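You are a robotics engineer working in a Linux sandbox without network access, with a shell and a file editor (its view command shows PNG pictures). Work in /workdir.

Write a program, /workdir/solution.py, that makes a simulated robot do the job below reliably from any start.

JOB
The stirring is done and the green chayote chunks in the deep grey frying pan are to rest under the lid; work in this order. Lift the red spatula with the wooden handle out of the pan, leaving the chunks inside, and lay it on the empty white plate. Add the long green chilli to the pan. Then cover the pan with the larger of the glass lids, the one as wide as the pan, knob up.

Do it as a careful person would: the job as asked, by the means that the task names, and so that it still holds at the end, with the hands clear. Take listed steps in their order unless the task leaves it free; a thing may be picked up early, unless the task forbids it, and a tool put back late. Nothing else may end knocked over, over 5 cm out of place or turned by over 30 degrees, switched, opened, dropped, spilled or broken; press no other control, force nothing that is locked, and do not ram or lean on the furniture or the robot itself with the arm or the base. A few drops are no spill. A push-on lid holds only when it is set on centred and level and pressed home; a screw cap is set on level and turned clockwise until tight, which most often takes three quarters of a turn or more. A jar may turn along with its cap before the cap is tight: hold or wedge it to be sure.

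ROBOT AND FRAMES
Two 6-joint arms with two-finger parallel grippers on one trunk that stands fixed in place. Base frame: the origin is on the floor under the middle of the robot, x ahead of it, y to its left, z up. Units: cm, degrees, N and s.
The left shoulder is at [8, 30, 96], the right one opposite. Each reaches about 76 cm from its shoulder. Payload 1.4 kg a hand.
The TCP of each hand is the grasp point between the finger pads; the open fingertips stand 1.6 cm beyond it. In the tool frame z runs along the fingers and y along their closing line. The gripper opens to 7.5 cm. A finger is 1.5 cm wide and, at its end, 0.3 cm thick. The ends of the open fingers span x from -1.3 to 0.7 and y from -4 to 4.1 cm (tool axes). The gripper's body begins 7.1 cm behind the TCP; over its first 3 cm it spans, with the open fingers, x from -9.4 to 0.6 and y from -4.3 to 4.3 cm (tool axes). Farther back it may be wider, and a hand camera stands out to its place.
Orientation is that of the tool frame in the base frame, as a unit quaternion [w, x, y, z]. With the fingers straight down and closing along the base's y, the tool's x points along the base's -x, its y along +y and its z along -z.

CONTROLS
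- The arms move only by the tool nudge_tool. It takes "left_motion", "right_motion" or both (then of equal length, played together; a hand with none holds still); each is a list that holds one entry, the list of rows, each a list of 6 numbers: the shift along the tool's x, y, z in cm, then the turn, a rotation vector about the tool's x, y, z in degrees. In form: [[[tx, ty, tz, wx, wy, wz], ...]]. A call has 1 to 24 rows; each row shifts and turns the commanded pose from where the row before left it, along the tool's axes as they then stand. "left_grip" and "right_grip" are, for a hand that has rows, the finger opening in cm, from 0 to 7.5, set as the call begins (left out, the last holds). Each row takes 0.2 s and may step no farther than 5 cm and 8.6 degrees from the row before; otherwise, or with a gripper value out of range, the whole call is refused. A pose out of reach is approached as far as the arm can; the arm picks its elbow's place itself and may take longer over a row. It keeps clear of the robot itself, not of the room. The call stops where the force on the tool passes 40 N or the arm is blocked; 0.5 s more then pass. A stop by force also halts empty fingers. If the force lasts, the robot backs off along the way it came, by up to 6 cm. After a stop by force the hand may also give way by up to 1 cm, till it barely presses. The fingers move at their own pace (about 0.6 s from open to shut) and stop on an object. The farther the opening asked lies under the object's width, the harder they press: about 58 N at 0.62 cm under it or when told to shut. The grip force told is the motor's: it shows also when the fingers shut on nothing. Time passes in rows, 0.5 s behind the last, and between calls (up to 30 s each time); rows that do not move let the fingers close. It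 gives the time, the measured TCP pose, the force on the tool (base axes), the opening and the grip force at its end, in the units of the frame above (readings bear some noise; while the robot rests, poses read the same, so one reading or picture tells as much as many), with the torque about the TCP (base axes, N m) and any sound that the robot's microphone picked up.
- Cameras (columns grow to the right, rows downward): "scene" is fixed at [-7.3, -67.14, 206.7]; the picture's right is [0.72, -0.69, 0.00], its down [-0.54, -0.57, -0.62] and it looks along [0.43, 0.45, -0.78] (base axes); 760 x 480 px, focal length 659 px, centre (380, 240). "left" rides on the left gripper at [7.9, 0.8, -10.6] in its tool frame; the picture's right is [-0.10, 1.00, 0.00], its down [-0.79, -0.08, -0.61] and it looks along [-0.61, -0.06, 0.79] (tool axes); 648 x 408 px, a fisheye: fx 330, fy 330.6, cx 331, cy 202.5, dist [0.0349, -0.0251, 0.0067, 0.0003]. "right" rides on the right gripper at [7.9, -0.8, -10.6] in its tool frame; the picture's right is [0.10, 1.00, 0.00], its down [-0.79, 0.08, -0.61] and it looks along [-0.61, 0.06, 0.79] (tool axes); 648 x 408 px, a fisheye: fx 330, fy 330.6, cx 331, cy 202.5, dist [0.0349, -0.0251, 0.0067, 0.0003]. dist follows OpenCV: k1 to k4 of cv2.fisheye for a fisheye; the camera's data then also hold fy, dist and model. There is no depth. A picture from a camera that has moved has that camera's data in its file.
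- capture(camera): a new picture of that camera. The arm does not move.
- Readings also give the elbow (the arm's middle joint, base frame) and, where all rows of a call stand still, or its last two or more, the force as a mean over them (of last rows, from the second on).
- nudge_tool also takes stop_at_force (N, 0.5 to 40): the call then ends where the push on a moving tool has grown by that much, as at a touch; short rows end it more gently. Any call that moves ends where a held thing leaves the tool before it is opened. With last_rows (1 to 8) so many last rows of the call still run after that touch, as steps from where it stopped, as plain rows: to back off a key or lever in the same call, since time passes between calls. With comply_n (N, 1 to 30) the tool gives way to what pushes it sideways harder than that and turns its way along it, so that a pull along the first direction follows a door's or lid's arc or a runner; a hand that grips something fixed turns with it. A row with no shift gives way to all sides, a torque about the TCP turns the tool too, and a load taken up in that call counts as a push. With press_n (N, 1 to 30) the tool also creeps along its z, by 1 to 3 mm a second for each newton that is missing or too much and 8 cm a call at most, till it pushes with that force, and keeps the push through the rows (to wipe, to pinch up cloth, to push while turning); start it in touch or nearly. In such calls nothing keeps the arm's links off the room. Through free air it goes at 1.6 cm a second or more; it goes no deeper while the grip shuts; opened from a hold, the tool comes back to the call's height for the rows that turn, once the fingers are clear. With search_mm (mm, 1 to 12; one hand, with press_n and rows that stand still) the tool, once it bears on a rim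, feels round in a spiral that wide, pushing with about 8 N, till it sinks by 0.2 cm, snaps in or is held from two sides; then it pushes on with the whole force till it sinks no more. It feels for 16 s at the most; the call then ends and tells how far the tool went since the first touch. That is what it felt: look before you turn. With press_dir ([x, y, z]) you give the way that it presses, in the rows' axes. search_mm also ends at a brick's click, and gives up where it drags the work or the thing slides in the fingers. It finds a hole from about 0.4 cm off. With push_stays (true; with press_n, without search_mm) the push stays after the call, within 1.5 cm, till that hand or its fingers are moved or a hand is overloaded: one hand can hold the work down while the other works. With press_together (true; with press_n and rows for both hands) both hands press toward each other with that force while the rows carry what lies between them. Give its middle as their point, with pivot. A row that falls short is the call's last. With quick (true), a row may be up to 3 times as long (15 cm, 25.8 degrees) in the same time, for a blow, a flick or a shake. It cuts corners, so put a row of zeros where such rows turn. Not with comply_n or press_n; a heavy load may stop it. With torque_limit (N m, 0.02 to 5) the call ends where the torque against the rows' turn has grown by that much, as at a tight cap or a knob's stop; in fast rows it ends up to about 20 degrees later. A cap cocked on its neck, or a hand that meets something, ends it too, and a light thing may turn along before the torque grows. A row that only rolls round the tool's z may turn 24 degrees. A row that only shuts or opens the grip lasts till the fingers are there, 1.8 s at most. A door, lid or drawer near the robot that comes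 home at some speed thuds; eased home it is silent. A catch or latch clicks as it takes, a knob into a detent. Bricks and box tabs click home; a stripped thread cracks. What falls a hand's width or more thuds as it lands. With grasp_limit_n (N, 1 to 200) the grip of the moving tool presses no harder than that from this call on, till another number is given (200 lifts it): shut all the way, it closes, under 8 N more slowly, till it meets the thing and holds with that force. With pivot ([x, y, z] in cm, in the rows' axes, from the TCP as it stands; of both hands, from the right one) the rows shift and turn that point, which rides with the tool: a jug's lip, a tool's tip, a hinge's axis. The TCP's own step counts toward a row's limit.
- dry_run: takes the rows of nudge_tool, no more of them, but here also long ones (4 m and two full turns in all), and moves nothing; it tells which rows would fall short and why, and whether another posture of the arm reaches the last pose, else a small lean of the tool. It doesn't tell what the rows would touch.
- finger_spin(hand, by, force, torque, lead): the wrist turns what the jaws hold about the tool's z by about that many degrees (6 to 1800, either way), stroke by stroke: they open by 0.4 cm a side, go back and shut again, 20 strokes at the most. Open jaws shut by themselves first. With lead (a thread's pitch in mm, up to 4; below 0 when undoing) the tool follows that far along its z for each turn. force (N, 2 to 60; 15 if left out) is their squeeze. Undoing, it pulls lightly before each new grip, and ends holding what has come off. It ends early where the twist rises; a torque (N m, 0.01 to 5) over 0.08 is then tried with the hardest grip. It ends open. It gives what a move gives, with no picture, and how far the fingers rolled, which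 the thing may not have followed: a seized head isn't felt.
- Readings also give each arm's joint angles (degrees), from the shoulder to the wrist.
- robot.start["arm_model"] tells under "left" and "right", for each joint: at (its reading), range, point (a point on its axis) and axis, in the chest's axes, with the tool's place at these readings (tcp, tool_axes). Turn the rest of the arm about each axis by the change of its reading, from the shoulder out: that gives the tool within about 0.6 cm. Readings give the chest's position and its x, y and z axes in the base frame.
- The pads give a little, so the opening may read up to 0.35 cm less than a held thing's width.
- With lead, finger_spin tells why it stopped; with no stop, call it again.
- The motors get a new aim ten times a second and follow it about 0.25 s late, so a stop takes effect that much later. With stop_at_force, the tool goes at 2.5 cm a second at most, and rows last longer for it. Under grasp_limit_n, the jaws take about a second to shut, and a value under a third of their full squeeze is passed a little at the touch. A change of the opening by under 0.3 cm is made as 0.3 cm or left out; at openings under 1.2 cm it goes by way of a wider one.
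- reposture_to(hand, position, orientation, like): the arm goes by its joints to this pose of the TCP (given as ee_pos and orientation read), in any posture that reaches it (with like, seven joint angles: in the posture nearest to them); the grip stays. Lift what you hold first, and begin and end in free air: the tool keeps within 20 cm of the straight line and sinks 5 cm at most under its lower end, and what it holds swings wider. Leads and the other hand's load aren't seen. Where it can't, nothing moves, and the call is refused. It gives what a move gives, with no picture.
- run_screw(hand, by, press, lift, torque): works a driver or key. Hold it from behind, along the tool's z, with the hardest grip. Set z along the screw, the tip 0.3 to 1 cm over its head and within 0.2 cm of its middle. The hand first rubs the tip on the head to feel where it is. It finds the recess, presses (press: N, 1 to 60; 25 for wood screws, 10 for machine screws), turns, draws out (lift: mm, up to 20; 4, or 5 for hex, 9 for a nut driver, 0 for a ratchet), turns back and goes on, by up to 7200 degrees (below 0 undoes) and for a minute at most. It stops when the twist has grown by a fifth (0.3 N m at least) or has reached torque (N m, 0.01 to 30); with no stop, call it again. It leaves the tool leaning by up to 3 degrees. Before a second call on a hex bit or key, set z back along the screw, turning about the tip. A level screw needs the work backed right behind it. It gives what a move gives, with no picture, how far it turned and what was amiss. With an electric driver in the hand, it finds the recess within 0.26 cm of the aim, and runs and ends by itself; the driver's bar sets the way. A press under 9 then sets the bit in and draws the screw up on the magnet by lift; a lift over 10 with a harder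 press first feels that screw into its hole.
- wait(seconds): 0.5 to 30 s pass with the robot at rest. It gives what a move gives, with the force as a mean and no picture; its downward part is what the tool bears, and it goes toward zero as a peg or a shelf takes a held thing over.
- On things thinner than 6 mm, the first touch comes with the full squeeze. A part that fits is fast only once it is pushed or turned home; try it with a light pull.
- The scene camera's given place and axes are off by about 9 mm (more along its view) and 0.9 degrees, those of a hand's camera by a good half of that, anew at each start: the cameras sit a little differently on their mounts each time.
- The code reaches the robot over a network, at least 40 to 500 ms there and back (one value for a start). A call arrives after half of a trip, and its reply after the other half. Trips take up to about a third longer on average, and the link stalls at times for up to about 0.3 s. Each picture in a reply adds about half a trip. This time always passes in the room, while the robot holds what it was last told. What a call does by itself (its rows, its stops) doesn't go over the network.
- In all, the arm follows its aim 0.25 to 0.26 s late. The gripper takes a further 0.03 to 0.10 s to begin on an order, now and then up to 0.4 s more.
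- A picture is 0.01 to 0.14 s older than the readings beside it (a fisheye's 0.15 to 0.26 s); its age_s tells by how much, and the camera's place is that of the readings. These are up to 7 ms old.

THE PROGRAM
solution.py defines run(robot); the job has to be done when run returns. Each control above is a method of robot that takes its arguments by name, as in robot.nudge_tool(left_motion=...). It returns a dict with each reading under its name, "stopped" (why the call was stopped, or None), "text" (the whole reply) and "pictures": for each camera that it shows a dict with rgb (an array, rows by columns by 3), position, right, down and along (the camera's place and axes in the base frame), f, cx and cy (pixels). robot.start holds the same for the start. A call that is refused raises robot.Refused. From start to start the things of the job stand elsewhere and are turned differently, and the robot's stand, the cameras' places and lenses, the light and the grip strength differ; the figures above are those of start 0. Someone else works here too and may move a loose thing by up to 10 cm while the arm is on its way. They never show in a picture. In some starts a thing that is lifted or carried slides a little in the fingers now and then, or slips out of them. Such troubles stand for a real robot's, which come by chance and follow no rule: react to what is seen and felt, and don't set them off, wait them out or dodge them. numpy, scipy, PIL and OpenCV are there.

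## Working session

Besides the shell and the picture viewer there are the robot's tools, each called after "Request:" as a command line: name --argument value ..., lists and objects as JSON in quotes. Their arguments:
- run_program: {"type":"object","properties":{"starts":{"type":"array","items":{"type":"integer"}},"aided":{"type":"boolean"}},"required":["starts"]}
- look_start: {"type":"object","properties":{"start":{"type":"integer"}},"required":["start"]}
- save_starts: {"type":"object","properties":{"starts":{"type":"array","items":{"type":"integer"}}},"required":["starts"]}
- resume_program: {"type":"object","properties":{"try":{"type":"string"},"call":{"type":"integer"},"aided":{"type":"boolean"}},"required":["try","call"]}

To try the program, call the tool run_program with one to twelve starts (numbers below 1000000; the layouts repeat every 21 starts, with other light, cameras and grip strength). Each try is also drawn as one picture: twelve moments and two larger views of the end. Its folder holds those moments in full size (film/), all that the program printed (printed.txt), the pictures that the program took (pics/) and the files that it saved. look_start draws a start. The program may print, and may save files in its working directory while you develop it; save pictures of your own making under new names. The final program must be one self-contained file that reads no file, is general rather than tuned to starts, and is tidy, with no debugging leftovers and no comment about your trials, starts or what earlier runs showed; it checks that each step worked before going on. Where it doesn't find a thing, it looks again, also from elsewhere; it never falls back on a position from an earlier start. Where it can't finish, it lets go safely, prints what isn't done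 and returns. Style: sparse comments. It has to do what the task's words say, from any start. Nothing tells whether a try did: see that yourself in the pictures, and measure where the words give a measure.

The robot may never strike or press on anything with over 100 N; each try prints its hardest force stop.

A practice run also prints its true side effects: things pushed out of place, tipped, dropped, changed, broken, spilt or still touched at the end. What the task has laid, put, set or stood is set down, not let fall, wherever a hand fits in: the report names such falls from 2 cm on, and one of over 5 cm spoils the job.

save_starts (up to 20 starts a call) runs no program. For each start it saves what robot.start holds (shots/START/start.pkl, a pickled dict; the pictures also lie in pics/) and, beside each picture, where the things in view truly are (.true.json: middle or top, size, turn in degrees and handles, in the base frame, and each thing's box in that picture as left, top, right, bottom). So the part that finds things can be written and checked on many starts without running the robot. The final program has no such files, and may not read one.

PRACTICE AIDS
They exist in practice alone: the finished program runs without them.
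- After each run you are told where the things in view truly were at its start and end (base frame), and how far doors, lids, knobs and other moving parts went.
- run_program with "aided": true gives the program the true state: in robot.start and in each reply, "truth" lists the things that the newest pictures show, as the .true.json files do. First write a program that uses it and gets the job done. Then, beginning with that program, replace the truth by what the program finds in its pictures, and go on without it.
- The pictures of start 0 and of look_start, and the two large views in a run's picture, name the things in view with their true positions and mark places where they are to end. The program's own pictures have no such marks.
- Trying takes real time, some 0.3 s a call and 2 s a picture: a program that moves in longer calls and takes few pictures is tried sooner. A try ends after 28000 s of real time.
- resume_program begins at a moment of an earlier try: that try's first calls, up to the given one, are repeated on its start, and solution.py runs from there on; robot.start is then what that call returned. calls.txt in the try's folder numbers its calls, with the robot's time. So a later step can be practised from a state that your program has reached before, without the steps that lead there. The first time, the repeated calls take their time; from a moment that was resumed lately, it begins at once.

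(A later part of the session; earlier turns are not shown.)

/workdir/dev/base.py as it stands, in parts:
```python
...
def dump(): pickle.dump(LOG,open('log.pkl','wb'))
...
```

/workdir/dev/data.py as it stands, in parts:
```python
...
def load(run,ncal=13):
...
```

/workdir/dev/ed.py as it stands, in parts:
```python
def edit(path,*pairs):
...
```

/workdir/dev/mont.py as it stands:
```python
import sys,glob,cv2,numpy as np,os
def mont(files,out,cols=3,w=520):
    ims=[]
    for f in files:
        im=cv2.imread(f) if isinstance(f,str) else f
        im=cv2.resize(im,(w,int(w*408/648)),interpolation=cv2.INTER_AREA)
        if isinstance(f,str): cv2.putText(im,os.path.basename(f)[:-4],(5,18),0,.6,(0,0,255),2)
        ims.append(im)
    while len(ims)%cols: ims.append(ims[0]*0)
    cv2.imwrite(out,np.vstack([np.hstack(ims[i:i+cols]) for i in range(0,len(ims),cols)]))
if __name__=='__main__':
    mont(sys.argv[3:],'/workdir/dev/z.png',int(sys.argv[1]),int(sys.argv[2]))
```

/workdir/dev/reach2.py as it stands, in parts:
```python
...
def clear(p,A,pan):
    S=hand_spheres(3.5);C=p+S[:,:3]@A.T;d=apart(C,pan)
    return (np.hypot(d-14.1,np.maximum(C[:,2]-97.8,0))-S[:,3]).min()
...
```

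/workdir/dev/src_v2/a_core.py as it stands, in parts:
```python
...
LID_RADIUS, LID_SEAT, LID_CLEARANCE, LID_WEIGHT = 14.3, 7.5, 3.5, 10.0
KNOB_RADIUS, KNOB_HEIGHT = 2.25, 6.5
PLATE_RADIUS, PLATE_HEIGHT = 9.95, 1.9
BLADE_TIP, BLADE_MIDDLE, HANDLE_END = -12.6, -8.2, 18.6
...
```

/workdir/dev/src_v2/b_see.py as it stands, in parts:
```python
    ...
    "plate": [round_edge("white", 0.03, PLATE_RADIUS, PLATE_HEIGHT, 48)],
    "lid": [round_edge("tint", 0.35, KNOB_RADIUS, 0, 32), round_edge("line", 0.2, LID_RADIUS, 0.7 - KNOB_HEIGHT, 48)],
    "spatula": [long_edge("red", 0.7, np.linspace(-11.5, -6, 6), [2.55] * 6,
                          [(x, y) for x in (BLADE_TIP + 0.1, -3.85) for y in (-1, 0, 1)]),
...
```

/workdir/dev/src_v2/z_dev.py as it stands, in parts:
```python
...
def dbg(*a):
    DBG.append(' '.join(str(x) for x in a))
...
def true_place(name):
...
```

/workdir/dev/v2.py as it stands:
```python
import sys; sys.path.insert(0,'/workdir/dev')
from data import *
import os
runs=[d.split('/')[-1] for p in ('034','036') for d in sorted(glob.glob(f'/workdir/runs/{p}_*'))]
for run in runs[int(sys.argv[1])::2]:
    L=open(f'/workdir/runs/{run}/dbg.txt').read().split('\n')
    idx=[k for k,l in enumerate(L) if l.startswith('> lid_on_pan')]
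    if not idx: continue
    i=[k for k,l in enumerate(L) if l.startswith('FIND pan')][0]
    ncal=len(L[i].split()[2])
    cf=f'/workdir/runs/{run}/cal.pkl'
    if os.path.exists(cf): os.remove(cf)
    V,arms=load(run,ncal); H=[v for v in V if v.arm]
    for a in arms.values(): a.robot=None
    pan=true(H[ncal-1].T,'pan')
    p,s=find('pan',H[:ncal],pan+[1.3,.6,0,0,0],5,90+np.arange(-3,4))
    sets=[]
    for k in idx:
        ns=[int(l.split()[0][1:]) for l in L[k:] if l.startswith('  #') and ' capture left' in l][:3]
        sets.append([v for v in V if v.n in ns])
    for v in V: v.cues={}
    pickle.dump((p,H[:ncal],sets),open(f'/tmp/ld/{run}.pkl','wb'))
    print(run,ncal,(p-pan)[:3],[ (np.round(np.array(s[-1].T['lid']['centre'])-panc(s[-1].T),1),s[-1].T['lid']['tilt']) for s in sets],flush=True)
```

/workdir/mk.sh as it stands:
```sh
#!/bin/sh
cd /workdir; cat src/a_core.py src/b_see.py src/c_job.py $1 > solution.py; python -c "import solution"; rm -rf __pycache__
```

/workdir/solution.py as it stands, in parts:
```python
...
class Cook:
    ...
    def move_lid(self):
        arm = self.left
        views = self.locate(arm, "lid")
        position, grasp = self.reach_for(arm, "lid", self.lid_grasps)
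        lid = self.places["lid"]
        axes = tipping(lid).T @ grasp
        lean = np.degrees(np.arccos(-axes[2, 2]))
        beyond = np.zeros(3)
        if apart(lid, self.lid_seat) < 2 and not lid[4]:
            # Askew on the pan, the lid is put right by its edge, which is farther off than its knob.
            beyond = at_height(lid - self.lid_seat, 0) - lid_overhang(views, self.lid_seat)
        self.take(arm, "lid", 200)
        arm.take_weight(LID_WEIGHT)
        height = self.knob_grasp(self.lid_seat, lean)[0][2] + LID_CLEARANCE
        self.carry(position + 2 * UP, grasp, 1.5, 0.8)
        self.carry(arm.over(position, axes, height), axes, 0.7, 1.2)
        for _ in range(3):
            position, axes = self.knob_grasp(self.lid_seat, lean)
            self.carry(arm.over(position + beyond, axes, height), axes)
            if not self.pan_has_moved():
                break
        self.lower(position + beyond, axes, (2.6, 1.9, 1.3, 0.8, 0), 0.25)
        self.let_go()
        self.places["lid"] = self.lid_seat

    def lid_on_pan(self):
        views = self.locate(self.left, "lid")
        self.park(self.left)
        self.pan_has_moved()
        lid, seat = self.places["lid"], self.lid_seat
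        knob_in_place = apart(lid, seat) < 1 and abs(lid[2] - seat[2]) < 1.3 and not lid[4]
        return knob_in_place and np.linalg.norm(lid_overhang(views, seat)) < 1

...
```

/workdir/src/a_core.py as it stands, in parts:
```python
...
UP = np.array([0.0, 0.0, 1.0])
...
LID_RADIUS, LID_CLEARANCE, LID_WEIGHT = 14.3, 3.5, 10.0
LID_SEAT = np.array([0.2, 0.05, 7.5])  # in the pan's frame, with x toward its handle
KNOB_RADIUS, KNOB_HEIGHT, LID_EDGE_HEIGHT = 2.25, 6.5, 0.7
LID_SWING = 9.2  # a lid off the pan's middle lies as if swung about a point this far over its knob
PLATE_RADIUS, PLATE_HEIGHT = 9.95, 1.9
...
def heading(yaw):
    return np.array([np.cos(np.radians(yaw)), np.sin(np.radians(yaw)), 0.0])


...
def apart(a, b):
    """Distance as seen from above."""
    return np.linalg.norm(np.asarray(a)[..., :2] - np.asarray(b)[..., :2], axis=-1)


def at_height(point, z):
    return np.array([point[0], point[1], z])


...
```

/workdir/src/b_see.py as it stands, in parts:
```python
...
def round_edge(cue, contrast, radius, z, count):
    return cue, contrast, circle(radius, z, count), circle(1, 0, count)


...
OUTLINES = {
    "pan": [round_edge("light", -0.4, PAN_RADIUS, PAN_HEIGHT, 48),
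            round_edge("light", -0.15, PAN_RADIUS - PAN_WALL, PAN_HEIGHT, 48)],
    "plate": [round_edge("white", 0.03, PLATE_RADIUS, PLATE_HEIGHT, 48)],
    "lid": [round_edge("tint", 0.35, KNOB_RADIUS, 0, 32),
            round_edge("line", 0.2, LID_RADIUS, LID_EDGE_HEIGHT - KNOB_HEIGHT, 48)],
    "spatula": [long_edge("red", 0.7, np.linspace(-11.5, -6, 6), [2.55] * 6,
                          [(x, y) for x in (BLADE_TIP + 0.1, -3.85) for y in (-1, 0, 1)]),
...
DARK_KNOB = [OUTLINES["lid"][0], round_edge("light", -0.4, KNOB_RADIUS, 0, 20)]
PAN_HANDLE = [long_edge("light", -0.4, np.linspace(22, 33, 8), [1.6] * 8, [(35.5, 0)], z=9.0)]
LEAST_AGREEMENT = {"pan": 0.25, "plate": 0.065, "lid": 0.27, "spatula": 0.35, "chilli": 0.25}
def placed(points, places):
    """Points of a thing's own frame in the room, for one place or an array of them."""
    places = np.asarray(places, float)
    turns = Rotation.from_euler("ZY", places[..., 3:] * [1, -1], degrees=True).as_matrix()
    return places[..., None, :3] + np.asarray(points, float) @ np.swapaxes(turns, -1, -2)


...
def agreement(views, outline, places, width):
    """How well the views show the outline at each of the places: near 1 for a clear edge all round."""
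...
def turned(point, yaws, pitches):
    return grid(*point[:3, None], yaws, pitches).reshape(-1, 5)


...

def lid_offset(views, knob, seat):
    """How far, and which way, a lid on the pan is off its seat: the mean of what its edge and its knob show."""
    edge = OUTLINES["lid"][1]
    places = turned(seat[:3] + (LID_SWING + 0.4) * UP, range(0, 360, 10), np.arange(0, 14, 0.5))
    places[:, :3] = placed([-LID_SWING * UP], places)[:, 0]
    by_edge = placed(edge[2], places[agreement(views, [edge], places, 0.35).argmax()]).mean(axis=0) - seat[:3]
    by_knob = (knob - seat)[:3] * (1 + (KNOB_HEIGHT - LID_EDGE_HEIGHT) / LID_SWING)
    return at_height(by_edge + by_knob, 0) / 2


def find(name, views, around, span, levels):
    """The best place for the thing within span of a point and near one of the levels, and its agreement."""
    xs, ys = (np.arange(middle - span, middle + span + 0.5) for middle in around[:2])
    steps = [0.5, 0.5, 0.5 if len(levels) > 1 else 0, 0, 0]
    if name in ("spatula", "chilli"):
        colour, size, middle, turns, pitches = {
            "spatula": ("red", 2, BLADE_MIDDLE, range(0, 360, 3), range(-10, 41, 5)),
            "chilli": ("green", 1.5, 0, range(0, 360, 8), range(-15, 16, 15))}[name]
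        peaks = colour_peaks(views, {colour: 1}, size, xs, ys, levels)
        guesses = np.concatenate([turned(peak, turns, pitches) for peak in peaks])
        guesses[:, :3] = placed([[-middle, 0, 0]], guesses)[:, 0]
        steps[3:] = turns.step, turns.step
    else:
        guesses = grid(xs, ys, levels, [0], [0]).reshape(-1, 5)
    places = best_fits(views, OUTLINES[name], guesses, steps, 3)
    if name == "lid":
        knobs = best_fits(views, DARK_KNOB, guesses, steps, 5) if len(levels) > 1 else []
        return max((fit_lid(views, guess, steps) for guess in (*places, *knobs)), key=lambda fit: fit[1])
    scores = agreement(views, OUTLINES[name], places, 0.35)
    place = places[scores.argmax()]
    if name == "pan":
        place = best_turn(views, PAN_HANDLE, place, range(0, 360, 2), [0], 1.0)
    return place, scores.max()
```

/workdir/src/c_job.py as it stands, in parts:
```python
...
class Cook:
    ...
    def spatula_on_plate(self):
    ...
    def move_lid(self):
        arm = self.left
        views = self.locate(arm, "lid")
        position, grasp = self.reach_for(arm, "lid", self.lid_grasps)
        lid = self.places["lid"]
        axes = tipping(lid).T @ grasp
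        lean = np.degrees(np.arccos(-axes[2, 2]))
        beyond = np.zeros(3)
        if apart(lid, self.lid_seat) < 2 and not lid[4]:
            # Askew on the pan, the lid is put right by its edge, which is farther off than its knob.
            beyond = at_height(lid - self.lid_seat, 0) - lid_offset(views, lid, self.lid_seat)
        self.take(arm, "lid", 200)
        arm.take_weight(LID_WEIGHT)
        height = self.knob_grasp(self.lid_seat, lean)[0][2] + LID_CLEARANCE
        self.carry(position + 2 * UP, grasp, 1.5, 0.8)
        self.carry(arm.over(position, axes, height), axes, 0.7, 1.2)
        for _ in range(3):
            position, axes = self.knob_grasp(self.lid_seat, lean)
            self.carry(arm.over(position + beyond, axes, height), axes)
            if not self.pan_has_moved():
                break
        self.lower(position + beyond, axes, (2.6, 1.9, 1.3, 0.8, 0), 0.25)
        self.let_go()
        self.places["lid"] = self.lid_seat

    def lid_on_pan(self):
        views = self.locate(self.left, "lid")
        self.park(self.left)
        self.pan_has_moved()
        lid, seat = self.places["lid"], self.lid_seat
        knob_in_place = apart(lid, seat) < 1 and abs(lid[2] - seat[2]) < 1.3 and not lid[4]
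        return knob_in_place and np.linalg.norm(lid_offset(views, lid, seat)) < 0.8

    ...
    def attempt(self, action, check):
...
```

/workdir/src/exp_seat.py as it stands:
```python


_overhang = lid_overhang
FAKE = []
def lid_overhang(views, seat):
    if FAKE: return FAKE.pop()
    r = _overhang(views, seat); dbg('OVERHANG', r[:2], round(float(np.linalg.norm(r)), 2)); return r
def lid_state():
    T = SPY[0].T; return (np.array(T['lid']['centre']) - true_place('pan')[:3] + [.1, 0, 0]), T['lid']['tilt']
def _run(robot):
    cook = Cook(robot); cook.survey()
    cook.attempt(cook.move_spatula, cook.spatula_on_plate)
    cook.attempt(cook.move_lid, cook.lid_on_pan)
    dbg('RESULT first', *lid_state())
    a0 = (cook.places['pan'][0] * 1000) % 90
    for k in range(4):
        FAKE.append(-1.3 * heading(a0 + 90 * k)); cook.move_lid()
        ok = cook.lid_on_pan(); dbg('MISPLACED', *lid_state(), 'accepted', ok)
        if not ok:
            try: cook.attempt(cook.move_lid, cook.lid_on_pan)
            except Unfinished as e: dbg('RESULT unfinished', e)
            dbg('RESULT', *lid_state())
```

```bash
cd /workdir && cat > dev/v10.py <<'E'
import sys; sys.path.insert(0,'/workdir/dev')
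from data import *
D=pickle.load(open('/tmp/D.pkl','rb'))
knob,edge=OUTLINES['lid']
O=np.array([d[1][:2] for d in D]); o=np.linalg.norm(O,axis=1)
def line(r,z): return round_edge('line',.2,r,z,48)
def lit(r,z,c): return round_edge('light',c,r,z,48)
# mean radial profile of the lid's band at its true pose
rs=np.arange(12.6,15.3,.2)
print('r     ',rs)
for z in (-6.4,-6.1,-5.8,-5.5):
  for lab,mk in (('line',line),('lit',lambda r,z:lit(r,z,.2))):
    out=[]
    for name,off,t,p,l,vs,c in D[:20:2]:
        q=np.r_[c+[.2,0,14.1]+at_height(off,0),0,0]
        out.append([agreement(vs,[mk(r,z)],q[None],.25)[0] for r in rs])
    print(lab,z,np.mean(out,0))
for name,off,t,p,l,vs,c in D:
    if np.hypot(*off[:2])<.9: continue
    seat=placed([LID_SEAT+6.5*UP],p)[0]
    P=turned(seat+9.6*UP,range(0,360,10),np.arange(0,12,1.)); P[:,:3]=placed([-9.2*UP],P)[:,0]
    print(name,off[:2],t,(100*agreement(vs,[edge],P,.35).reshape(36,-1).max(0)).astype(int),(l[:3]-seat))
E
python3 dev/v10.py
```

```text
r      [12.6 12.8 13.  13.2 13.4 13.6 13.8 14.  14.2 14.4 14.6 14.8 15.  15.2]
line -6.4 [0.11 0.24 0.41 0.53 0.53 0.46 0.39 0.39 0.44 0.48 0.48 0.43 0.39 0.31]
lit -6.4 [-0.05 -0.18 -0.35 -0.45 -0.4  -0.29 -0.2  -0.14 -0.09 -0.09 -0.15 -0.26 -0.3  -0.23]
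line -6.1 [0.19 0.33 0.46 0.49 0.48 0.45 0.44 0.43 0.47 0.52 0.51 0.43 0.29 0.15]
lit -6.1 [-0.11 -0.25 -0.38 -0.43 -0.35 -0.27 -0.21 -0.14 -0.11 -0.12 -0.2  -0.26 -0.22 -0.12]
line -5.8 [0.28 0.35 0.4  0.44 0.48 0.53 0.49 0.46 0.49 0.53 0.49 0.3  0.12 0.05]
lit -5.8 [-0.17 -0.25 -0.33 -0.4  -0.36 -0.29 -0.2  -0.15 -0.15 -0.17 -0.19 -0.16 -0.09 -0.05]
line -5.5 [0.27 0.29 0.37 0.47 0.57 0.57 0.51 0.47 0.49 0.48 0.33 0.15 0.05 0.04]
lit -5.5 [-0.17 -0.2  -0.3  -0.41 -0.41 -0.29 -0.19 -0.18 -0.19 -0.14 -0.08 -0.05 -0.04 -0.03]
034_start108 [-0.31  0.86] 4 [36 55 61 56 52 50 45 49 46 32 26 24] [-0.45  0.78  0.94]
034_start176424 [0.79 0.46] 4 [47 59 52 57 59 49 41 36 29 26 25 22] [0.3  0.65 0.81]
034_start17 [0.1  1.09] 4 [49 65 63 58 54 54 46 44 42 33 27 24] [0.43 0.96 0.25]
034_start108 [1.09 0.16] 4 [44 49 50 48 56 50 39 34 26 24 23 21] [0.56 0.47 0.94]
035_start554433 [-1.11 -0.14] 5 [50 60 68 58 59 60 48 46 46 36 25 22] [-0.38 -0.35  0.25]
034_start176424 [0.8  0.79] 6 [42 50 55 52 48 60 60 49 42 35 29 23] [0.37 0.84 0.81]
034_start176424 [-0.91  0.86] 5 [28 52 62 67 55 61 59 49 45 52 50 37] [-0.94  0.91  0.87]
034_start176424 [-0.51 -1.04] 6 [35 45 56 55 52 54 58 59 50 47 37 26] [-0.45 -0.6   0.62]
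034_start108 [-0.31 -1.24] 6 [27 41 50 51 52 53 53 50 46 42 34 32] [-0.2  -0.84  0.63]
034_start176424 [ 1.19 -0.74] 6 [38 53 58 50 49 58 53 50 40 34 27 22] [ 0.56 -0.28  0.88]
034_start17 [-0.81  1.06] 7 [40 60 66 65 58 50 57 56 56 46 44 44] [-0.32  0.9   0.12]
032_start176424 [ 1.29 -0.94] 7 [32 37 55 56 51 55 52 48 37 28 26 22] [ 0.49 -0.03  0.88]
016_start33 [-1.41 -0.84] 7 [44 56 56 56 47 46 48 58 60 53 43 38] [-0.93 -0.53  0.56]
016_start3 [-1.31 -1.34] 8 [36 43 48 50 53 50 46 46 52 55 43 40] [-0.7  -1.22  0.32]
034_start108 [-0.31 -1.94] 8 [28 38 46 47 46 44 42 44 52 49 43 41] [-0.32 -1.41  0.76]
```

```bash
cd /workdir && cat > dev/v11.py <<'E'
import sys; sys.path.insert(0,'/workdir/dev')
from data import *
import itertools
D=pickle.load(open('/tmp/D.pkl','rb'))
knob,edge=OUTLINES['lid']
O=np.array([d[1][:2] for d in D]); o=np.linalg.norm(O,axis=1)
parts={'edge':edge,'e14.45':round_edge('line',.2,14.45,-6.1,48),'lit':round_edge('light',-.2,13.25,-5.9,48),'lit13.3':round_edge('light',-.2,13.35,-5.5,48),'litlo':round_edge('light',-.2,13.2,-6.4,48),'lit.4':round_edge('light',-.4,13.25,-5.9,48),'in':round_edge('line',.2,13.5,-5.5,48)}
SC={};BE=[];BK=[]
for name,off,t,p,l,vs,c in D:
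    seat=placed([LID_SEAT+6.5*UP],p)[0]
    P=turned(seat+9.6*UP,range(0,360,10),np.arange(0,14,.5)); P[:,:3]=placed([-9.2*UP],P)[:,0]
    BE.append((placed([-5.8*UP],P)[:,0]-seat)[:,:2]); BK.append((l[:3]-seat)[:2]*1.63)
    for k,e in parts.items():
        for w in (.35,.5): SC.setdefault((k,w),[]).append(agreement(vs,[e],P,w))
BE=np.array(BE);BK=np.array(BK); R=[]
for w in (.35,.5):
  for n in (1,2):
    for ks in itertools.combinations(parts,n):
        s=sum(np.array(SC[k,w]) for k in ks); E=BE[np.arange(len(O)),s.argmax(1)]
        for share in (1,.5):
            X=share*E+(1-share)*BK; g=(X*O).sum()/(O*O).sum(); e=np.linalg.norm(X/g-O,axis=1); m=np.linalg.norm(X,axis=1)
            R.append((np.sqrt((e**2).mean()),f'{ks} w{w} share{share} gain {g:.2f} max {e.max():.2f} bias {(X/g-O).mean(0)} good max {m[o<.6].max():.2f} bad {np.sort(m[o>.9])[:3]} worse {m[o>1.3].min():.2f}'))
R.sort()
for r in R[:8]+[r for r in R if 'share1' in r[1]][:5]: print('%.2f'%r[0],r[1])
E
python3 dev/v11.py
```

```text
0.21 ('e14.45', 'lit.4') w0.5 share1 gain 1.31 max 0.42 bias [-0.07 -0.03] good max 0.92 bad [1.05 1.31 1.31] worse 1.96
0.23 ('e14.45', 'lit.4') w0.35 share1 gain 1.27 max 0.42 bias [-0.12  0.  ] good max 0.92 bad [1.05 1.18 1.31] worse 1.83
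0.23 ('lit', 'litlo') w0.5 share1 gain 1.32 max 0.47 bias [-0.15  0.01] good max 0.92 bad [0.92 1.31 1.31] worse 1.96
0.23 ('lit', 'litlo') w0.5 share0.5 gain 1.19 max 0.51 bias [-0.04  0.02] good max 0.95 bad [1.03 1.04 1.23] worse 1.52
0.24 ('e14.45', 'lit.4') w0.5 share0.5 gain 1.18 max 0.50 bias [ 0. -0.] good max 0.88 bad [1.09 1.1  1.2 ] worse 1.33
0.24 ('e14.45', 'lit') w0.5 share0.5 gain 1.18 max 0.50 bias [-0.04 -0.  ] good max 0.87 bad [1.09 1.1  1.2 ] worse 1.33
0.24 ('e14.45', 'litlo') w0.35 share1 gain 1.09 max 0.73 bias [-0.14  0.09] good max 0.79 bad [0.92 1.05 1.05] worse 1.05
0.24 ('e14.45', 'lit') w0.5 share1 gain 1.32 max 0.43 bias [-0.15 -0.02] good max 0.92 bad [1.05 1.31 1.31] worse 1.96
0.21 ('e14.45', 'lit.4') w0.5 share1 gain 1.31 max 0.42 bias [-0.07 -0.03] good max 0.92 bad [1.05 1.31 1.31] worse 1.96
0.23 ('e14.45', 'lit.4') w0.35 share1 gain 1.27 max 0.42 bias [-0.12  0.  ] good max 0.92 bad [1.05 1.18 1.31] worse 1.83
0.23 ('lit', 'litlo') w0.5 share1 gain 1.32 max 0.47 bias [-0.15  0.01] good max 0.92 bad [0.92 1.31 1.31] worse 1.96
0.24 ('e14.45', 'litlo') w0.35 share1 gain 1.09 max 0.73 bias [-0.14  0.09] good max 0.79 bad [0.92 1.05 1.05] worse 1.05
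0.24 ('e14.45', 'lit') w0.5 share1 gain 1.32 max 0.43 bias [-0.15 -0.02] good max 0.92 bad [1.05 1.31 1.31] worse 1.96
```

```bash
cd /workdir && cat > /tmp/e.py <<'E'
import sys; sys.path.insert(0,'/workdir/dev')
from ed import edit
edit('a_core.py','KNOB_RADIUS, KNOB_HEIGHT, LID_EDGE_HEIGHT = 2.25, 6.5, 0.7\n','KNOB_RADIUS, KNOB_HEIGHT = 2.25, 6.5\n')
edit('b_see.py','''    "lid": [round_edge("tint", 0.35, KNOB_RADIUS, 0, 32),
            round_edge("line", 0.2, LID_RADIUS, LID_EDGE_HEIGHT - KNOB_HEIGHT, 48)],
''','''    "lid": [round_edge("tint", 0.35, KNOB_RADIUS, 0, 32), round_edge("line", 0.2, LID_RADIUS, 0.7 - KNOB_HEIGHT, 48)],
''','PAN_HANDLE = ','''LID_BAND = [round_edge("line", 0.2, LID_RADIUS + 0.15, 0.4 - KNOB_HEIGHT, 48),
            round_edge("light", -0.4, LID_RADIUS - 1.05, 0.6 - KNOB_HEIGHT, 48)]
PAN_HANDLE = ''',
('def lid_offset','def find(name'),'''def lid_overhang(views, seat):
    """How far, and which way, the steel band of a lid that lies on the pan is off the pan's rim."""
    places = turned(seat[:3] + (LID_SWING + 0.4) * UP, range(0, 360, 10), np.arange(0, 14, 0.5))
    places[:, :3] = placed([-LID_SWING * UP], places)[:, 0]
    best = places[agreement(views, LID_BAND, places, 0.5).argmax()]
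    return at_height(placed(LID_BAND[1][2], best).mean(axis=0) - seat[:3], 0)


''')
edit('c_job.py','lid_offset(views, lid, self.lid_seat)','lid_overhang(views, self.lid_seat)',
'np.linalg.norm(lid_offset(views, lid, seat)) < 0.8','np.linalg.norm(lid_overhang(views, seat)) < 1')
edit('exp_seat.py','''    cook.attempt(cook.move_spatula, cook.spatula_on_plate)
''','''    rests = cook.spatula_rests
    def aside(*a):
        for c, p, ax in rests(*a): yield c, p + [-3.5, 6, 0], ax
    cook.spatula_rests = aside
    cook.attempt(cook.move_spatula, lambda: True)
    cook.spatula_rests = rests
    dbg('MISPLACED spatula accepted', cook.spatula_on_plate())
    cook.attempt(cook.move_spatula, cook.spatula_on_plate)
    dbg('RESULT spatula', true_place('spatula') - true_place('plate'))
''','''FAKE.append(-1.3 * heading(a0 + 90 * k)); cook.move_lid()''','''FAKE.append(-1.3 * heading(a0 + 90 * k)); cook.attempt(cook.move_lid, lambda: True); FAKE.clear()''')
E
python3 /tmp/e.py && ./mk.sh "src/z_dev.py src/exp_seat.py"
```

```text
(no output)
```

Request:
run_program --starts '[554433,441358,176424]' --aided true

```text
start 554433: the program ran to its end; ended at 1123 s after 625 calls; force stops 0; side effects: none; picture: runs/038_start554433/film.png
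truly, at the start (base frame, cm): red silicone spatula middle [52.9, 10.3, 97.0], turned -90.0 degrees; side plate middle [58.4, -36.4, 91.0], turned 90.0 degrees; chilli middle [50.0, -12.0, 91.1], turned 0.0 degrees; deep frying pan middle [60.7, 12.4, 95.1], turned 35.0 degrees; glass pan lid middle [54.0, 40.0, 93.7], turned -90.0 degrees; chayote chunk middle [48.0, 16.4, 92.1], turned 172.0 degrees; chayote chunk middle [46.9, 14.1, 92.3], turned 171.0 degrees; chayote chunk middle [45.5, 11.8, 91.9], turned 171.0 degrees; chayote chunk middle [44.1, 9.9, 92.1], turned 172.0 degrees; chayote chunk middle [52.1, 17.9, 92.0], turned 171.0 degrees; chayote chunk middle [50.2, 15.1, 92.4], turned 171.0 degrees; chayote chunk middle [46.8, 9.7, 91.8], turned 171.0 degrees; chayote chunk middle [42.3, 6.4, 92.0], turned 174.0 degrees; chayote chunk middle [48.8, 11.1, 92.2], turned 171.0 degrees; chayote chunk middle [45.7, 7.8, 92.1], turned 174.0 degrees; chayote chunk middle [54.3, 16.9, 91.9], turned 172.0 degrees
truly, at the end (base frame, cm): red silicone spatula middle [56.0, -34.9, 92.6], turned -28.0 degrees; side plate middle [58.4, -36.4, 91.0], turned 89.0 degrees; chilli middle [49.8, -9.5, 90.6], turned 11.0 degrees; deep frying pan middle [60.8, 12.2, 95.1], turned 34.0 degrees; glass pan lid middle [52.7, 6.5, 101.6], turned -125.0 degrees; chayote chunk middle [48.1, 16.2, 92.0], turned 172.0 degrees; chayote chunk middle [47.0, 14.0, 92.2], turned 171.0 degrees; chayote chunk middle [45.7, 11.7, 91.8], turned 171.0 degrees; chayote chunk middle [42.8, 9.2, 91.9], turned 169.0 degrees; chayote chunk middle [44.2, 9.9, 92.1], turned 173.0 degrees; chayote chunk middle [52.3, 17.6, 91.8], turned 171.0 degrees; chayote chunk middle [50.3, 14.9, 92.3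], turned 170.0 degrees; chayote chunk middle [42.4, 6.4, 92.0], turned 173.0 degrees; chayote chunk middle [46.9, 9.6, 91.7], turned 171.0 degrees; chayote chunk middle [48.9, 11.0, 92.2], turned 171.0 degrees; chayote chunk middle [45.9, 7.8, 92.0], turned 175.0 degrees
truly, parts that move: middle burner knob turns from 0 (shut) to 170 (open) degrees: 0 at the start, 0 to 0 on the way, 0 at the end; left burner knob turns from 0 (shut) to 170 (open) degrees: 0 at the start, 0 to 0 on the way, 0 at the end; right burner knob turns from 0 (shut) to 170 (open) degrees: 0 at the start, 0 to 0 on the way, 0 at the end; kitchen scale tare button slides from 0 (shut) to 2 (open) mm: -0 at the start, -0 to -0 on the way, -0 at the end
Trying again: stopped in row 6 (left hand): the held thing left the tool; the commanded pose is now the measured one
Trying again: stopped in row 5 (left hand): the held thing left the tool; the commanded pose is now the measured one

start 441358: the program ran to its end; ended at 2316 s after 1247 calls; force stops 0; side effects: none; picture: runs/038_start441358/film.png
truly, at the start (base frame, cm): red silicone spatula middle [47.9, 5.3, 97.0], turned -90.0 degrees; side plate middle [46.8, -42.3, 91.0], turned -72.0 degrees; chilli middle [45.0, -17.0, 91.1], turned 0.0 degrees; deep frying pan middle [55.7, 7.4, 95.1], turned 35.0 degrees; glass pan lid middle [49.0, 35.0, 93.7], turned -90.0 degrees; chayote chunk middle [43.0, 11.4, 92.1], turned 172.0 degrees; chayote chunk middle [41.9, 9.1, 92.3], turned 171.0 degrees; chayote chunk middle [47.1, 12.9, 92.0], turned 171.0 degrees; chayote chunk middle [40.5, 6.8, 91.9], turned 171.0 degrees; chayote chunk middle [45.2, 10.1, 92.4], turned 171.0 degrees; chayote chunk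 middle [39.1, 4.9, 92.1], turned 172.0 degrees; chayote chunk middle [37.7, 4.2, 92.0], turned 171.0 degrees; chayote chunk middle [43.8, 6.1, 92.2], turned 171.0 degrees; chayote chunk middle [41.8, 4.7, 91.8], turned 171.0 degrees; chayote chunk middle [49.3, 11.9, 91.9], turned 172.0 degrees; chayote chunk middle [37.3, 1.4, 92.0], turned 174.0 degrees
truly, at the end (base frame, cm): red silicone spatula middle [48.6, -44.0, 92.6], turned 139.0 degrees; side plate middle [46.7, -42.3, 91.0], turned -72.0 degrees; chilli middle [45.0, -17.0, 91.1], turned 0.0 degrees; deep frying pan middle [55.8, 7.2, 95.1], turned 34.0 degrees; glass pan lid middle [48.5, 2.5, 101.6], turned -137.0 degrees; chayote chunk middle [43.1, 11.3, 91.9], turned 172.0 degrees; chayote chunk middle [42.0, 9.1, 92.2], turned 171.0 degrees; chayote chunk middle [47.4, 12.6, 91.7], turned 171.0 degrees; chayote chunk middle [40.6, 6.8, 91.8], turned 171.0 degrees; chayote chunk middle [45.3, 9.9, 92.3], turned 170.0 degrees; chayote chunk middle [41.9, -6.6, 92.1], turned 172.0 degrees; chayote chunk middle [39.2, 5.0, 92.1], turned 175.0 degrees; chayote chunk middle [46.6, -7.8, 92.2], turned 168.0 degrees; chayote chunk middle [37.8, 4.2, 91.8], turned 169.0 degrees; middle burner knob middle [67.7, -30.0, 91.7], turned to 0.0 degrees (shut 0.0, open 170.0); chayote chunk middle [49.5, 11.8, 91.9], turned 172.0 degrees
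truly, parts that move: middle burner knob turns from 0 (shut) to 170 (open) degrees: 0 at the start, 0 to 0 on the way, 0 at the end; left burner knob turns from 0 (shut) to 170 (open) degrees: 0 at the start, 0 to 0 on the way, 0 at the end; right burner knob turns from 0 (shut) to 170 (open) degrees: 0 at the start, 0 to 0 on the way, 0 at the end; kitchen scale tare button slides from 0 (shut) to 2 (open) mm: -0 at the start, -0 to -0 on the way, -0 at the end

start 176424: the program ran to its end; ended at 1157 s after 614 calls; force stops 0; side effects: none; picture: runs/038_start176424/film.png
truly, at the start (base frame, cm): red silicone spatula middle [57.9, 0.3, 97.0], turned -90.0 degrees; side plate middle [57.1, -40.2, 91.0], turned 37.0 degrees; chilli middle [55.0, -22.0, 91.1], turned 0.0 degrees; deep frying pan middle [65.7, 2.4, 95.1], turned 35.0 degrees; glass pan lid middle [59.0, 30.0, 93.7], turned -90.0 degrees; chayote chunk middle [51.9, -11.6, 92.1], turned 172.0 degrees; chayote chunk middle [48.2, -7.8, 92.4], turned 173.0 degrees; chayote chunk middle [54.0, -8.9, 91.7], turned 173.0 degrees; chayote chunk middle [53.3, -7.0, 91.7], turned 171.0 degrees; chayote chunk middle [50.8, -4.8, 91.7], turned 172.0 degrees; chayote chunk middle [53.0, 6.4, 92.1], turned 172.0 degrees; chayote chunk middle [47.3, -3.6, 92.0], turned 174.0 degrees; chayote chunk middle [57.1, 7.9, 92.0], turned 171.0 degrees; chayote chunk middle [51.9, 4.1, 92.3], turned 171.0 degrees; chayote chunk middle [55.5, -5.4, 91.9], turned 171.0 degrees; chayote chunk middle [55.2, 5.1, 92.4], turned 171.0 degrees
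truly, at the end (base frame, cm): red silicone spatula middle [59.4, -41.9, 92.6], turned 149.0 degrees; side plate middle [57.0, -40.1, 91.0], turned 35.0 degrees; chilli middle [55.0, -22.0, 91.1], turned 0.0 degrees; deep frying pan middle [65.8, 2.2, 95.1], turned 34.0 degrees; glass pan lid middle [57.4, -3.0, 101.6], turned -115.0 degrees; chayote chunk middle [51.8, -11.6, 92.1], turned 172.0 degrees; chayote chunk middle [48.3, -7.9, 92.4], turned 173.0 degrees; chayote chunk middle [50.5, -9.0, 91.7], turned 171.0 degrees; chayote chunk middle [47.4, -3.6, 92.0], turned 173.0 degrees; chayote chunk middle [56.5, -12.9, 92.2], turned 168.0 degrees
truly, parts that move: middle burner knob turns from 0 (shut) to 170 (open) degrees: 0 at the start, 0 to 0 on the way, 0 at the end; left burner knob turns from 0 (shut) to 170 (open) degrees: 0 at the start, 0 to 0 on the way, 0 at the end; kitchen scale tare button slides from 0 (shut) to 2 (open) mm: -0 at the start, -0 to -0 on the way, -0 at the end
Trying again: stopped in row 15 (left hand): the held thing left the tool; the commanded pose is now the measured one
```

```bash
cd /workdir && ./mk.sh; for r in 554433 441358 176424; do echo "== $r"; grep -E "^(RESULT|MISPLACED|OVERHANG|PAN_HAS_MOVED True|FIND plate|FIND pan|> move_lid)" runs/038_start$r/dbg.txt | sed 's/  */ /g; s/\[[^]]*\] score/score/; s/ 0\. 0\. *\]/]/; s/> move_lid/M/; s/OVERHANG/O/; s/FIND //' | tr '\n' ';' | sed 's/\(RESULT[^;]*\);/\1\n/g'; done; grep -n "chilli \[" runs/038_start554433/dbg.txt | sed 's/  */ /g' | cut -c1-230
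```

```text
== 554433
pan lllllllrrrrrrr score 0.47 err [ 0.25 -0.2 0.19 1. 0. ];plate lllllllrrrrrrr score 0.11 err [0.1 0.15 0.19];plate rrr score 0.15 err [ 0.29 -0.85 0.19];plate r score 0.17 err [ 0.66 -0.98 0.19];plate rrr score 0.09 err [ 0.29 -0.54 0.19];MISPLACED spatula accepted False;plate rrr score 0.09 err [ 0.48 -0.35 0.19];plate r score 0.03 err [-3.84 12.34 0.19];plate rrr score 0.13 err [ 0.41 -0.66 0.19];RESULT spatula [ 0.24 0.08 2.6 151.65 0. ]
M;M;M;O [-1.14 0.66] 1.32;M;O [-1.25 0.72] 1.45;O [ 0.26 -0.05] 0.26;RESULT first [ 0.19 -0.14 11.2 ] 0
M;MISPLACED [ 0.59 0.66 11.6 ] 4 accepted False;M;O [0.91 0.76] 1.18;O [-0.4 0. ] 0.4;RESULT [-0.41 0.06 11.6 ] 3
M;O [-1.21 1.01] 1.58;MISPLACED [-1.01 0.76 11.6 ] 5 accepted False;M;O [-1.25 0.72] 1.45;O [-0.23 0.13] 0.26;RESULT [-0.31 0.16 11.6 ] 3
M;O [-1.11 -0.93] 1.45;MISPLACED [-0.91 -0.84 11.6 ] 4 accepted False;M;O [-1.11 -0.93] 1.45;O [-0.3 -0.25] 0.4;RESULT [-0.41 -0.14 11.6 ] 2
M;O [-0.14 -0.78] 0.79;MISPLACED [-0.21 -0.54 11.6 ] 2 accepted True;== 441358
pan lllllllrrrrrrr score 0.47 err [ 0.07 -0.32 0.18 1. 0. ];plate lllllllrrrrrrr score 0.17 err [ 0.58 -0.51 0.18];plate rrr score 0.25 err [ 0.2 -0.39 0.18];plate r score 0.03 err [ 0.77 10.61 0.18];plate rrr score 0.22 err [ 0.27 -0.33 0.18];MISPLACED spatula accepted False;plate rrr score 0.17 err [ 0.2 -0.33 0.18];plate r score 0.03 err [-0.76 -9.82 0.18];plate rrr score 0.14 err [ 0.17 -0.33 0.18];RESULT spatula [ -0.39 0.24 2.6 -40.31 0. ]
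M;O [ 0.12 -0.05] 0.13;RESULT first [ 0. -0.01 11.3 ] 0
M;MISPLACED [ 1.2 0.09 11.6 ] 4 accepted False;M;O [1.58 0. ] 1.58;O [-0.4 0.68] 0.79;RESULT [-0.41 0.46 11.8 ] 3
M;MISPLACED [-0.31 1.56 11.6 ] 8 accepted False;M;O [0.02 0.13] 0.13;M;O [-0.11 0.07] 0.13;M;O [-0.11 0.07] 0.13;M;O [-0.07 0.11] 0.13;M;O [-0.07 0.11] 0.13;M;O [0.02 0.13] 0.13;M;O [0.05 0.26] 0.26;M;O [-0.08 0.1 ] 0.13;O [-0. -0.] 0.0;RESULT [-0.61 0.96 11.6 ] 7
M;MISPLACED [-1.61 1.26 11.7 ] 9 accepted False;M;O [-0.02 0.13] 0.13;M;O [-0.07 0.11] 0.13;M;O [-0.02 0.13] 0.13;M;O [0.02 0.13] 0.13;M;O [-0.07 0.11] 0.13;M;O [-0.1 0.08] 0.13;M;O [-0.07 0.11] 0.13;M;O [-0. 0.13] 0.13;RESULT unfinished it did not end up where it should
RESULT [-1.11 1.46 11.7 ] 8
M;O [-1.18 0. ] 1.18;MISPLACED [-0.91 -0.14 11.6 ] 4 accepted False;M;O [-1.3 -0.23] 1.32;O [0.74 0.27] 0.79;RESULT [ 0.59 0.46 11.6 ] 3
== 176424
pan lllllllrrrrrrr score 0.46 err [-0.06 -0.2 0.31 1. 0. ];plate lllllllrrrrrrr score 0.21 err [ 0.27 -0.37 0.31];plate rrr score 0.22 err [ 0.09 -0.49 0.31];plate r score 0.02 err [ 1.09 -7.87 0.31];plate rrr score 0.1 err [ 0.06 -0.47 0.31];MISPLACED spatula accepted False;plate rrr score 0.09 err [ 0.19 -0.47 0.31];plate r score 0.03 err [ 0.19 -0.34 0.31];plate rrr score 0.13 err [ 0.19 -0.47 0.31];RESULT spatula [ -0.18 -0.27 2.6 -30.74 0. ]
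M;M;O [0.12 0.05] 0.13;RESULT first [ 0.1 -0.11 11.2 ] 0
M;O [0.45 1.24] 1.32;MISPLACED [ 0.29 0.86 11.7 ] 4 accepted False;M;O [0.21 1.17] 1.18;M;O [1.14 0.66] 1.32;O [ 0.1 -0.08] 0.13;RESULT [ 0.09 -0.14 11.2 ] 0
M;O [-0.12 -0.05] 0.13;MISPLACED [-0.91 0.16 11.6 ] 6 accepted True;M;O [-1.37 -0.79] 1.58;MISPLACED [-1.21 -0.74 11.6 ] 5 accepted False;M;O [-1.61 -0.58] 1.71;O [0.11 0.07] 0.13;RESULT [ 0.19 -0.14 11.2 ] 0
M;MISPLACED [ 1.39 -0.74 11.6 ] 5 accepted False;M;O [ 1.73 -0.63] 1.84;O [-0.91 0.16] 0.92;RESULT [-0.51 -0.04 11.6 ] 3
90: #89 t163.4 r5 [55.5, -30.47, 92.11] F [-1 0 1] g 2.91 0 | spatula [53.8, -28.1, 92.8] y-80 t45 z90.5 | plate [58.4, -36.4, 91.0] y89 t0 z90.0 | chilli [49.8, -9.5, 90.6] y11 t171 z88.7
```

```bash
cd /workdir && sed -i "s/('034','036')/('038',)/" dev/v2.py && (OMP_NUM_THREADS=1 python3 dev/v2.py 0 > /tmp/v2a.txt 2>&1 & OMP_NUM_THREADS=1 python3 dev/v2.py 1 > /tmp/v2b.txt 2>&1; wait); cut -c1-50 /tmp/v2a.txt /tmp/v2b.txt; python3 dev/v4.py; cat > dev/v12.py <<'E'
import sys; sys.path.insert(0,'/workdir/dev')
from data import *
import itertools
D=pickle.load(open('/tmp/D.pkl','rb'))
O=np.array([d[1][:2] for d in D]); o=np.linalg.norm(O,axis=1); Tl=np.array([d[2] for d in D]); print(len(D),(o>.9).sum())
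S_=[];BE=[];BK=[]
for name,off,t,p,l,vs,c in D:
    seat=placed([LID_SEAT+6.5*UP],p)[0]
    P=turned(seat+9.6*UP,range(0,360,10),np.arange(0,14,.5)); P[:,:3]=placed([-9.2*UP],P)[:,0]
    BE.append((placed([-5.9*UP],P)[:,0]-seat)[:,:2]); BK.append((l[:3]-seat)[:2])
    S_.append(agreement(vs,LID_BAND,P,.5))
    for v in vs: v.cues={}
BE=np.array(BE);BK=np.array(BK);S_=np.array(S_)
pickle.dump((O,Tl,BE,BK,S_),open('/tmp/x.pkl','wb'))
def rep(lab,X):
    g=(X*O).sum()/(O*O).sum(); e=np.linalg.norm(X/g-O,axis=1); m=np.linalg.norm(X,axis=1)
    print(lab,f'rms {np.sqrt((e**2).mean()):.2f} gain {g:.2f} max {e.max():.2f} bias {(X/g-O).mean(0)} good {np.sort(m[o<.6])[-3:]} bad {np.sort(m[o>.9])[:4]} worse {m[o>1.3].min():.2f}')
rep('knob',1.64*BK)
d=np.linalg.norm(BE/1.64-BK[:,None],axis=2)
for lam in (0,.03,.06,.1,.2,.4): rep(f'lam{lam}',BE[np.arange(len(O)),(S_-lam*d*d).argmax(1)])
for r in (.5,.7): rep(f'gate{r}',BE[np.arange(len(O)),(S_-(d>r)).argmax(1)])
E=BE[np.arange(len(O)),S_.argmax(1)]
rep('larger',np.where((np.linalg.norm(E,axis=1)>1.64*np.linalg.norm(BK,axis=1))[:,None],E,1.64*BK))
for i in np.nonzero((o>.85)&(np.linalg.norm(E,axis=1)<1))[0][[0,1,2,-1]]: print(D[i][0],O[i],Tl[i],BK[i],(100*S_[i].reshape(36,-1).max(0)[::2]).astype(int))
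E
python3 dev/v12.py
```

```text
038_start176424 14 [-0.02 -0.21  0.25] [(array([-0
038_start554433 14 [ 0.24 -0.22  0.18] [(array([-1
038_start441358 14 [ 0.05 -0.27  0.19] [(array([-0
117 44
knob rms 0.39 gain 1.15 max 1.07 bias [0.15 0.03] good [0.99 1.05 1.08] bad [0.73 0.79 0.81 0.83] worse 0.81
lam0 rms 1.01 gain 0.65 max 2.15 bias [-0.   -0.29] good [0.79 0.92 0.92] bad [0. 0. 0. 0.] worse 0.00
lam0.03 rms 0.52 gain 1.06 max 1.91 bias [-0.05 -0.12] good [0.79 0.92 0.92] bad [0.   0.13 0.13 0.13] worse 0.13
lam0.06 rms 0.35 gain 1.19 max 1.58 bias [-0.05 -0.07] good [0.79 0.92 0.92] bad [0.   0.13 0.13 0.13] worse 0.13
lam0.1 rms 0.25 gain 1.27 max 1.31 bias [-0.05 -0.05] good [0.79 0.92 0.92] bad [0.13 0.13 1.05 1.18] worse 0.13
lam0.2 rms 0.24 gain 1.27 max 0.84 bias [-0.04 -0.02] good [0.79 0.79 0.79] bad [0.13 1.05 1.05 1.05] worse 1.05
lam0.4 rms 0.24 gain 1.24 max 0.82 bias [-0.01 -0.02] good [0.79 0.79 0.79] bad [0.26 1.05 1.05 1.05] worse 1.05
gate0.5 rms 0.23 gain 1.29 max 0.86 bias [-0.06 -0.03] good [0.79 0.79 0.92] bad [0.13 1.05 1.05 1.18] worse 1.05
gate0.7 rms 0.26 gain 1.27 max 1.14 bias [-0.06 -0.04] good [0.79 0.92 0.92] bad [0.13 0.13 0.53 1.05] worse 0.53
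larger rms 0.30 gain 1.28 max 0.70 bias [ 0.06 -0.03] good [0.99 1.05 1.08] bad [0.83 1.18 1.18 1.22] worse 1.58
038_start176424 [-0.91  0.26] 6 [-0.46  0.22] [42 43 40 35 32 33 39 41 38 32 29 22 16 14]
034_start176424 [-0.91  0.86] 5 [-0.94  0.91] [41 39 34 32 29 39 44 43 42 42 38 30 21 15]
038_start441358 [-0.61  1.06] 7 [-0.19  0.72] [42 39 36 30 26 32 39 39 36 33 29 23 17 12]
038_start441358 [-1.61  1.36] 9 [-1.24  1.08] [42 40 38 37 32 28 24 23 24 31 35 36 32 28]
```

```bash
cd /workdir && cat > /tmp/e.py <<'E'
import sys; sys.path.insert(0,'/workdir/dev')
from ed import edit
edit('b_see.py','def lid_overhang(views, seat):','def lid_overhang(views, knob, seat):',
'''    best = places[agreement(views, LID_BAND, places, 0.5).argmax()]
''','''    # The pan's rim looks much like the band, so the knob has to agree as well.
    best = places[(agreement(views, LID_BAND, places, 0.5) - 0.25 * apart(places, knob) ** 2).argmax()]
''')
edit('c_job.py','lid_overhang(views, self.lid_seat)','lid_overhang(views, lid, self.lid_seat)','lid_overhang(views, seat)','lid_overhang(views, lid, seat)')
edit('exp_seat.py','def lid_overhang(views, seat):','def lid_overhang(*a):','_overhang(views, seat);','_overhang(*a);',
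('    rests = cook','''    dbg('RESULT spatula\''''),'''    LEAST_AGREEMENT['plate'] = 0.19
    cook.attempt(cook.move_spatula, cook.spatula_on_plate)
''',"a0 = (cook.places['pan'][0] * 1000) % 90\n    for k in range(4):","for a in (100, 145, 190, 325):","heading(a0 + 90 * k)","heading(a)")
E
python3 /tmp/e.py && ./mk.sh "src/z_dev.py src/exp_seat.py"
```

```text
(no output)
```

Request:
run_program --starts '[554433,441358]' --aided true

```text
start 554433: the program ran to its end; ended at 865 s after 480 calls; force stops 1, the hardest at 40 N; side effects: none; picture: runs/039_start554433/film.png
truly, at the start (base frame, cm): red silicone spatula middle [52.9, 10.3, 97.0], turned -90.0 degrees; side plate middle [58.4, -36.4, 91.0], turned 90.0 degrees; chilli middle [50.0, -12.0, 91.1], turned 0.0 degrees; deep frying pan middle [60.7, 12.4, 95.1], turned 35.0 degrees; glass pan lid middle [54.0, 40.0, 93.7], turned -90.0 degrees; chayote chunk middle [48.0, 16.4, 92.1], turned 172.0 degrees; chayote chunk middle [46.9, 14.1, 92.3], turned 171.0 degrees; chayote chunk middle [45.5, 11.8, 91.9], turned 171.0 degrees; chayote chunk middle [44.1, 9.9, 92.1], turned 172.0 degrees; chayote chunk middle [52.1, 17.9, 92.0], turned 171.0 degrees; chayote chunk middle [50.2, 15.1, 92.4], turned 171.0 degrees; chayote chunk middle [46.8, 9.7, 91.8], turned 171.0 degrees; chayote chunk middle [42.3, 6.4, 92.0], turned 174.0 degrees; chayote chunk middle [48.8, 11.1, 92.2], turned 171.0 degrees; chayote chunk middle [45.7, 7.8, 92.1], turned 174.0 degrees; chayote chunk middle [54.3, 16.9, 91.9], turned 172.0 degrees
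truly, at the end (base frame, cm): red silicone spatula middle [60.8, -34.8, 92.6], turned -155.0 degrees; side plate middle [58.4, -36.4, 91.0], turned 90.0 degrees; chilli middle [50.0, -12.0, 91.1], turned 0.0 degrees; deep frying pan middle [60.8, 12.2, 95.1], turned 34.0 degrees; glass pan lid middle [52.6, 7.1, 101.6], turned -129.0 degrees; chayote chunk middle [48.1, 16.3, 92.0], turned 172.0 degrees; chayote chunk middle [47.0, 14.0, 92.2], turned 171.0 degrees; chayote chunk middle [45.6, 11.7, 91.8], turned 171.0 degrees; chayote chunk middle [42.8, 9.2, 91.9], turned 170.0 degrees; chayote chunk middle [44.2, 9.9, 92.1], turned 174.0 degrees; chayote chunk middle [52.3, 17.7, 91.8], turned 171.0 degrees; chayote chunk middle [50.3, 14.9, 92.3], turned 170.0 degrees; chayote chunk middle [42.4, 6.4, 92.0], turned 174.0 degrees; chayote chunk middle [46.9, 9.6, 91.7], turned 171.0 degrees; chayote chunk middle [48.9, 11.0, 92.2], turned 171.0 degrees; chayote chunk middle [45.9, 7.8, 92.0], turned 175.0 degrees
truly, parts that move: middle burner knob turns from 0 (shut) to 170 (open) degrees: 0 at the start, 0 to 0 on the way, 0 at the end; left burner knob turns from 0 (shut) to 170 (open) degrees: 0 at the start, 0 to 0 on the way, 0 at the end; right burner knob turns from 0 (shut) to 170 (open) degrees: 0 at the start, 0 to 0 on the way, 0 at the end; kitchen scale tare button slides from 0 (shut) to 2 (open) mm: -0 at the start, -0 to -0 on the way, -0 at the end
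Trying again: stopped in row 24 (left hand): the force on the tool passed its limit at 40 N (the readings are from after the stop); the commanded pose is now the measured one

start 441358: the program ran to its end; ended at 907 s after 494 calls; force stops 0; side effects: none; picture: runs/039_start441358/film.png
truly, at the start (base frame, cm): red silicone spatula middle [47.9, 5.3, 97.0], turned -90.0 degrees; side plate middle [46.8, -42.3, 91.0], turned -72.0 degrees; chilli middle [45.0, -17.0, 91.1], turned 0.0 degrees; deep frying pan middle [55.7, 7.4, 95.1], turned 35.0 degrees; glass pan lid middle [49.0, 35.0, 93.7], turned -90.0 degrees; chayote chunk middle [43.0, 11.4, 92.1], turned 172.0 degrees; chayote chunk middle [41.9, 9.1, 92.3], turned 171.0 degrees; chayote chunk middle [47.1, 12.9, 92.0], turned 171.0 degrees; chayote chunk middle [40.5, 6.8, 91.9], turned 171.0 degrees; chayote chunk middle [45.2, 10.1, 92.4], turned 171.0 degrees; chayote chunk middle [39.1, 4.9, 92.1], turned 172.0 degrees; chayote chunk middle [37.7, 4.2, 92.0], turned 171.0 degrees; chayote chunk middle [43.8, 6.1, 92.2], turned 171.0 degrees; chayote chunk middle [41.8, 4.7, 91.8], turned 171.0 degrees; chayote chunk middle [49.3, 11.9, 91.9], turned 172.0 degrees; chayote chunk middle [37.3, 1.4, 92.0], turned 174.0 degrees
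truly, at the end (base frame, cm): red silicone spatula middle [49.4, -43.9, 92.6], turned 150.0 degrees; side plate middle [46.8, -42.3, 91.0], turned -72.0 degrees; chilli middle [45.0, -17.0, 91.1], turned 0.0 degrees; deep frying pan middle [55.9, 7.2, 95.1], turned 34.0 degrees; glass pan lid middle [47.2, 2.0, 101.6], turned -133.0 degrees; chayote chunk middle [43.2, 11.3, 92.0], turned 171.0 degrees; chayote chunk middle [42.1, 9.1, 92.2], turned 171.0 degrees; chayote chunk middle [47.4, 12.7, 91.8], turned 171.0 degrees; chayote chunk middle [40.7, 6.8, 91.8], turned 170.0 degrees; chayote chunk middle [45.3, 10.0, 92.3], turned 170.0 degrees; chayote chunk middle [39.2, 5.0, 92.1], turned 173.0 degrees; chayote chunk middle [37.9, 4.3, 91.9], turned 170.0 degrees; chayote chunk middle [41.9, -6.5, 92.1], turned 172.0 degrees; chayote chunk middle [46.6, -7.8, 92.2], turned 169.0 degrees; chayote chunk middle [49.5, 11.8, 91.9], turned 171.0 degrees; middle burner knob middle [67.7, -30.0, 91.7], turned to 0.0 degrees (shut 0.0, open 170.0)
truly, parts that move: middle burner knob turns from 0 (shut) to 170 (open) degrees: 0 at the start, 0 to 0 on the way, 0 at the end; left burner knob turns from 0 (shut) to 170 (open) degrees: 0 at the start, 0 to 0 on the way, 0 at the end; right burner knob turns from 0 (shut) to 170 (open) degrees: 0 at the start, 0 to 0 on the way, 0 at the end; kitchen scale tare button slides from 0 (shut) to 2 (open) mm: -0 at the start, -0 to -0 on the way, -0 at the end
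```

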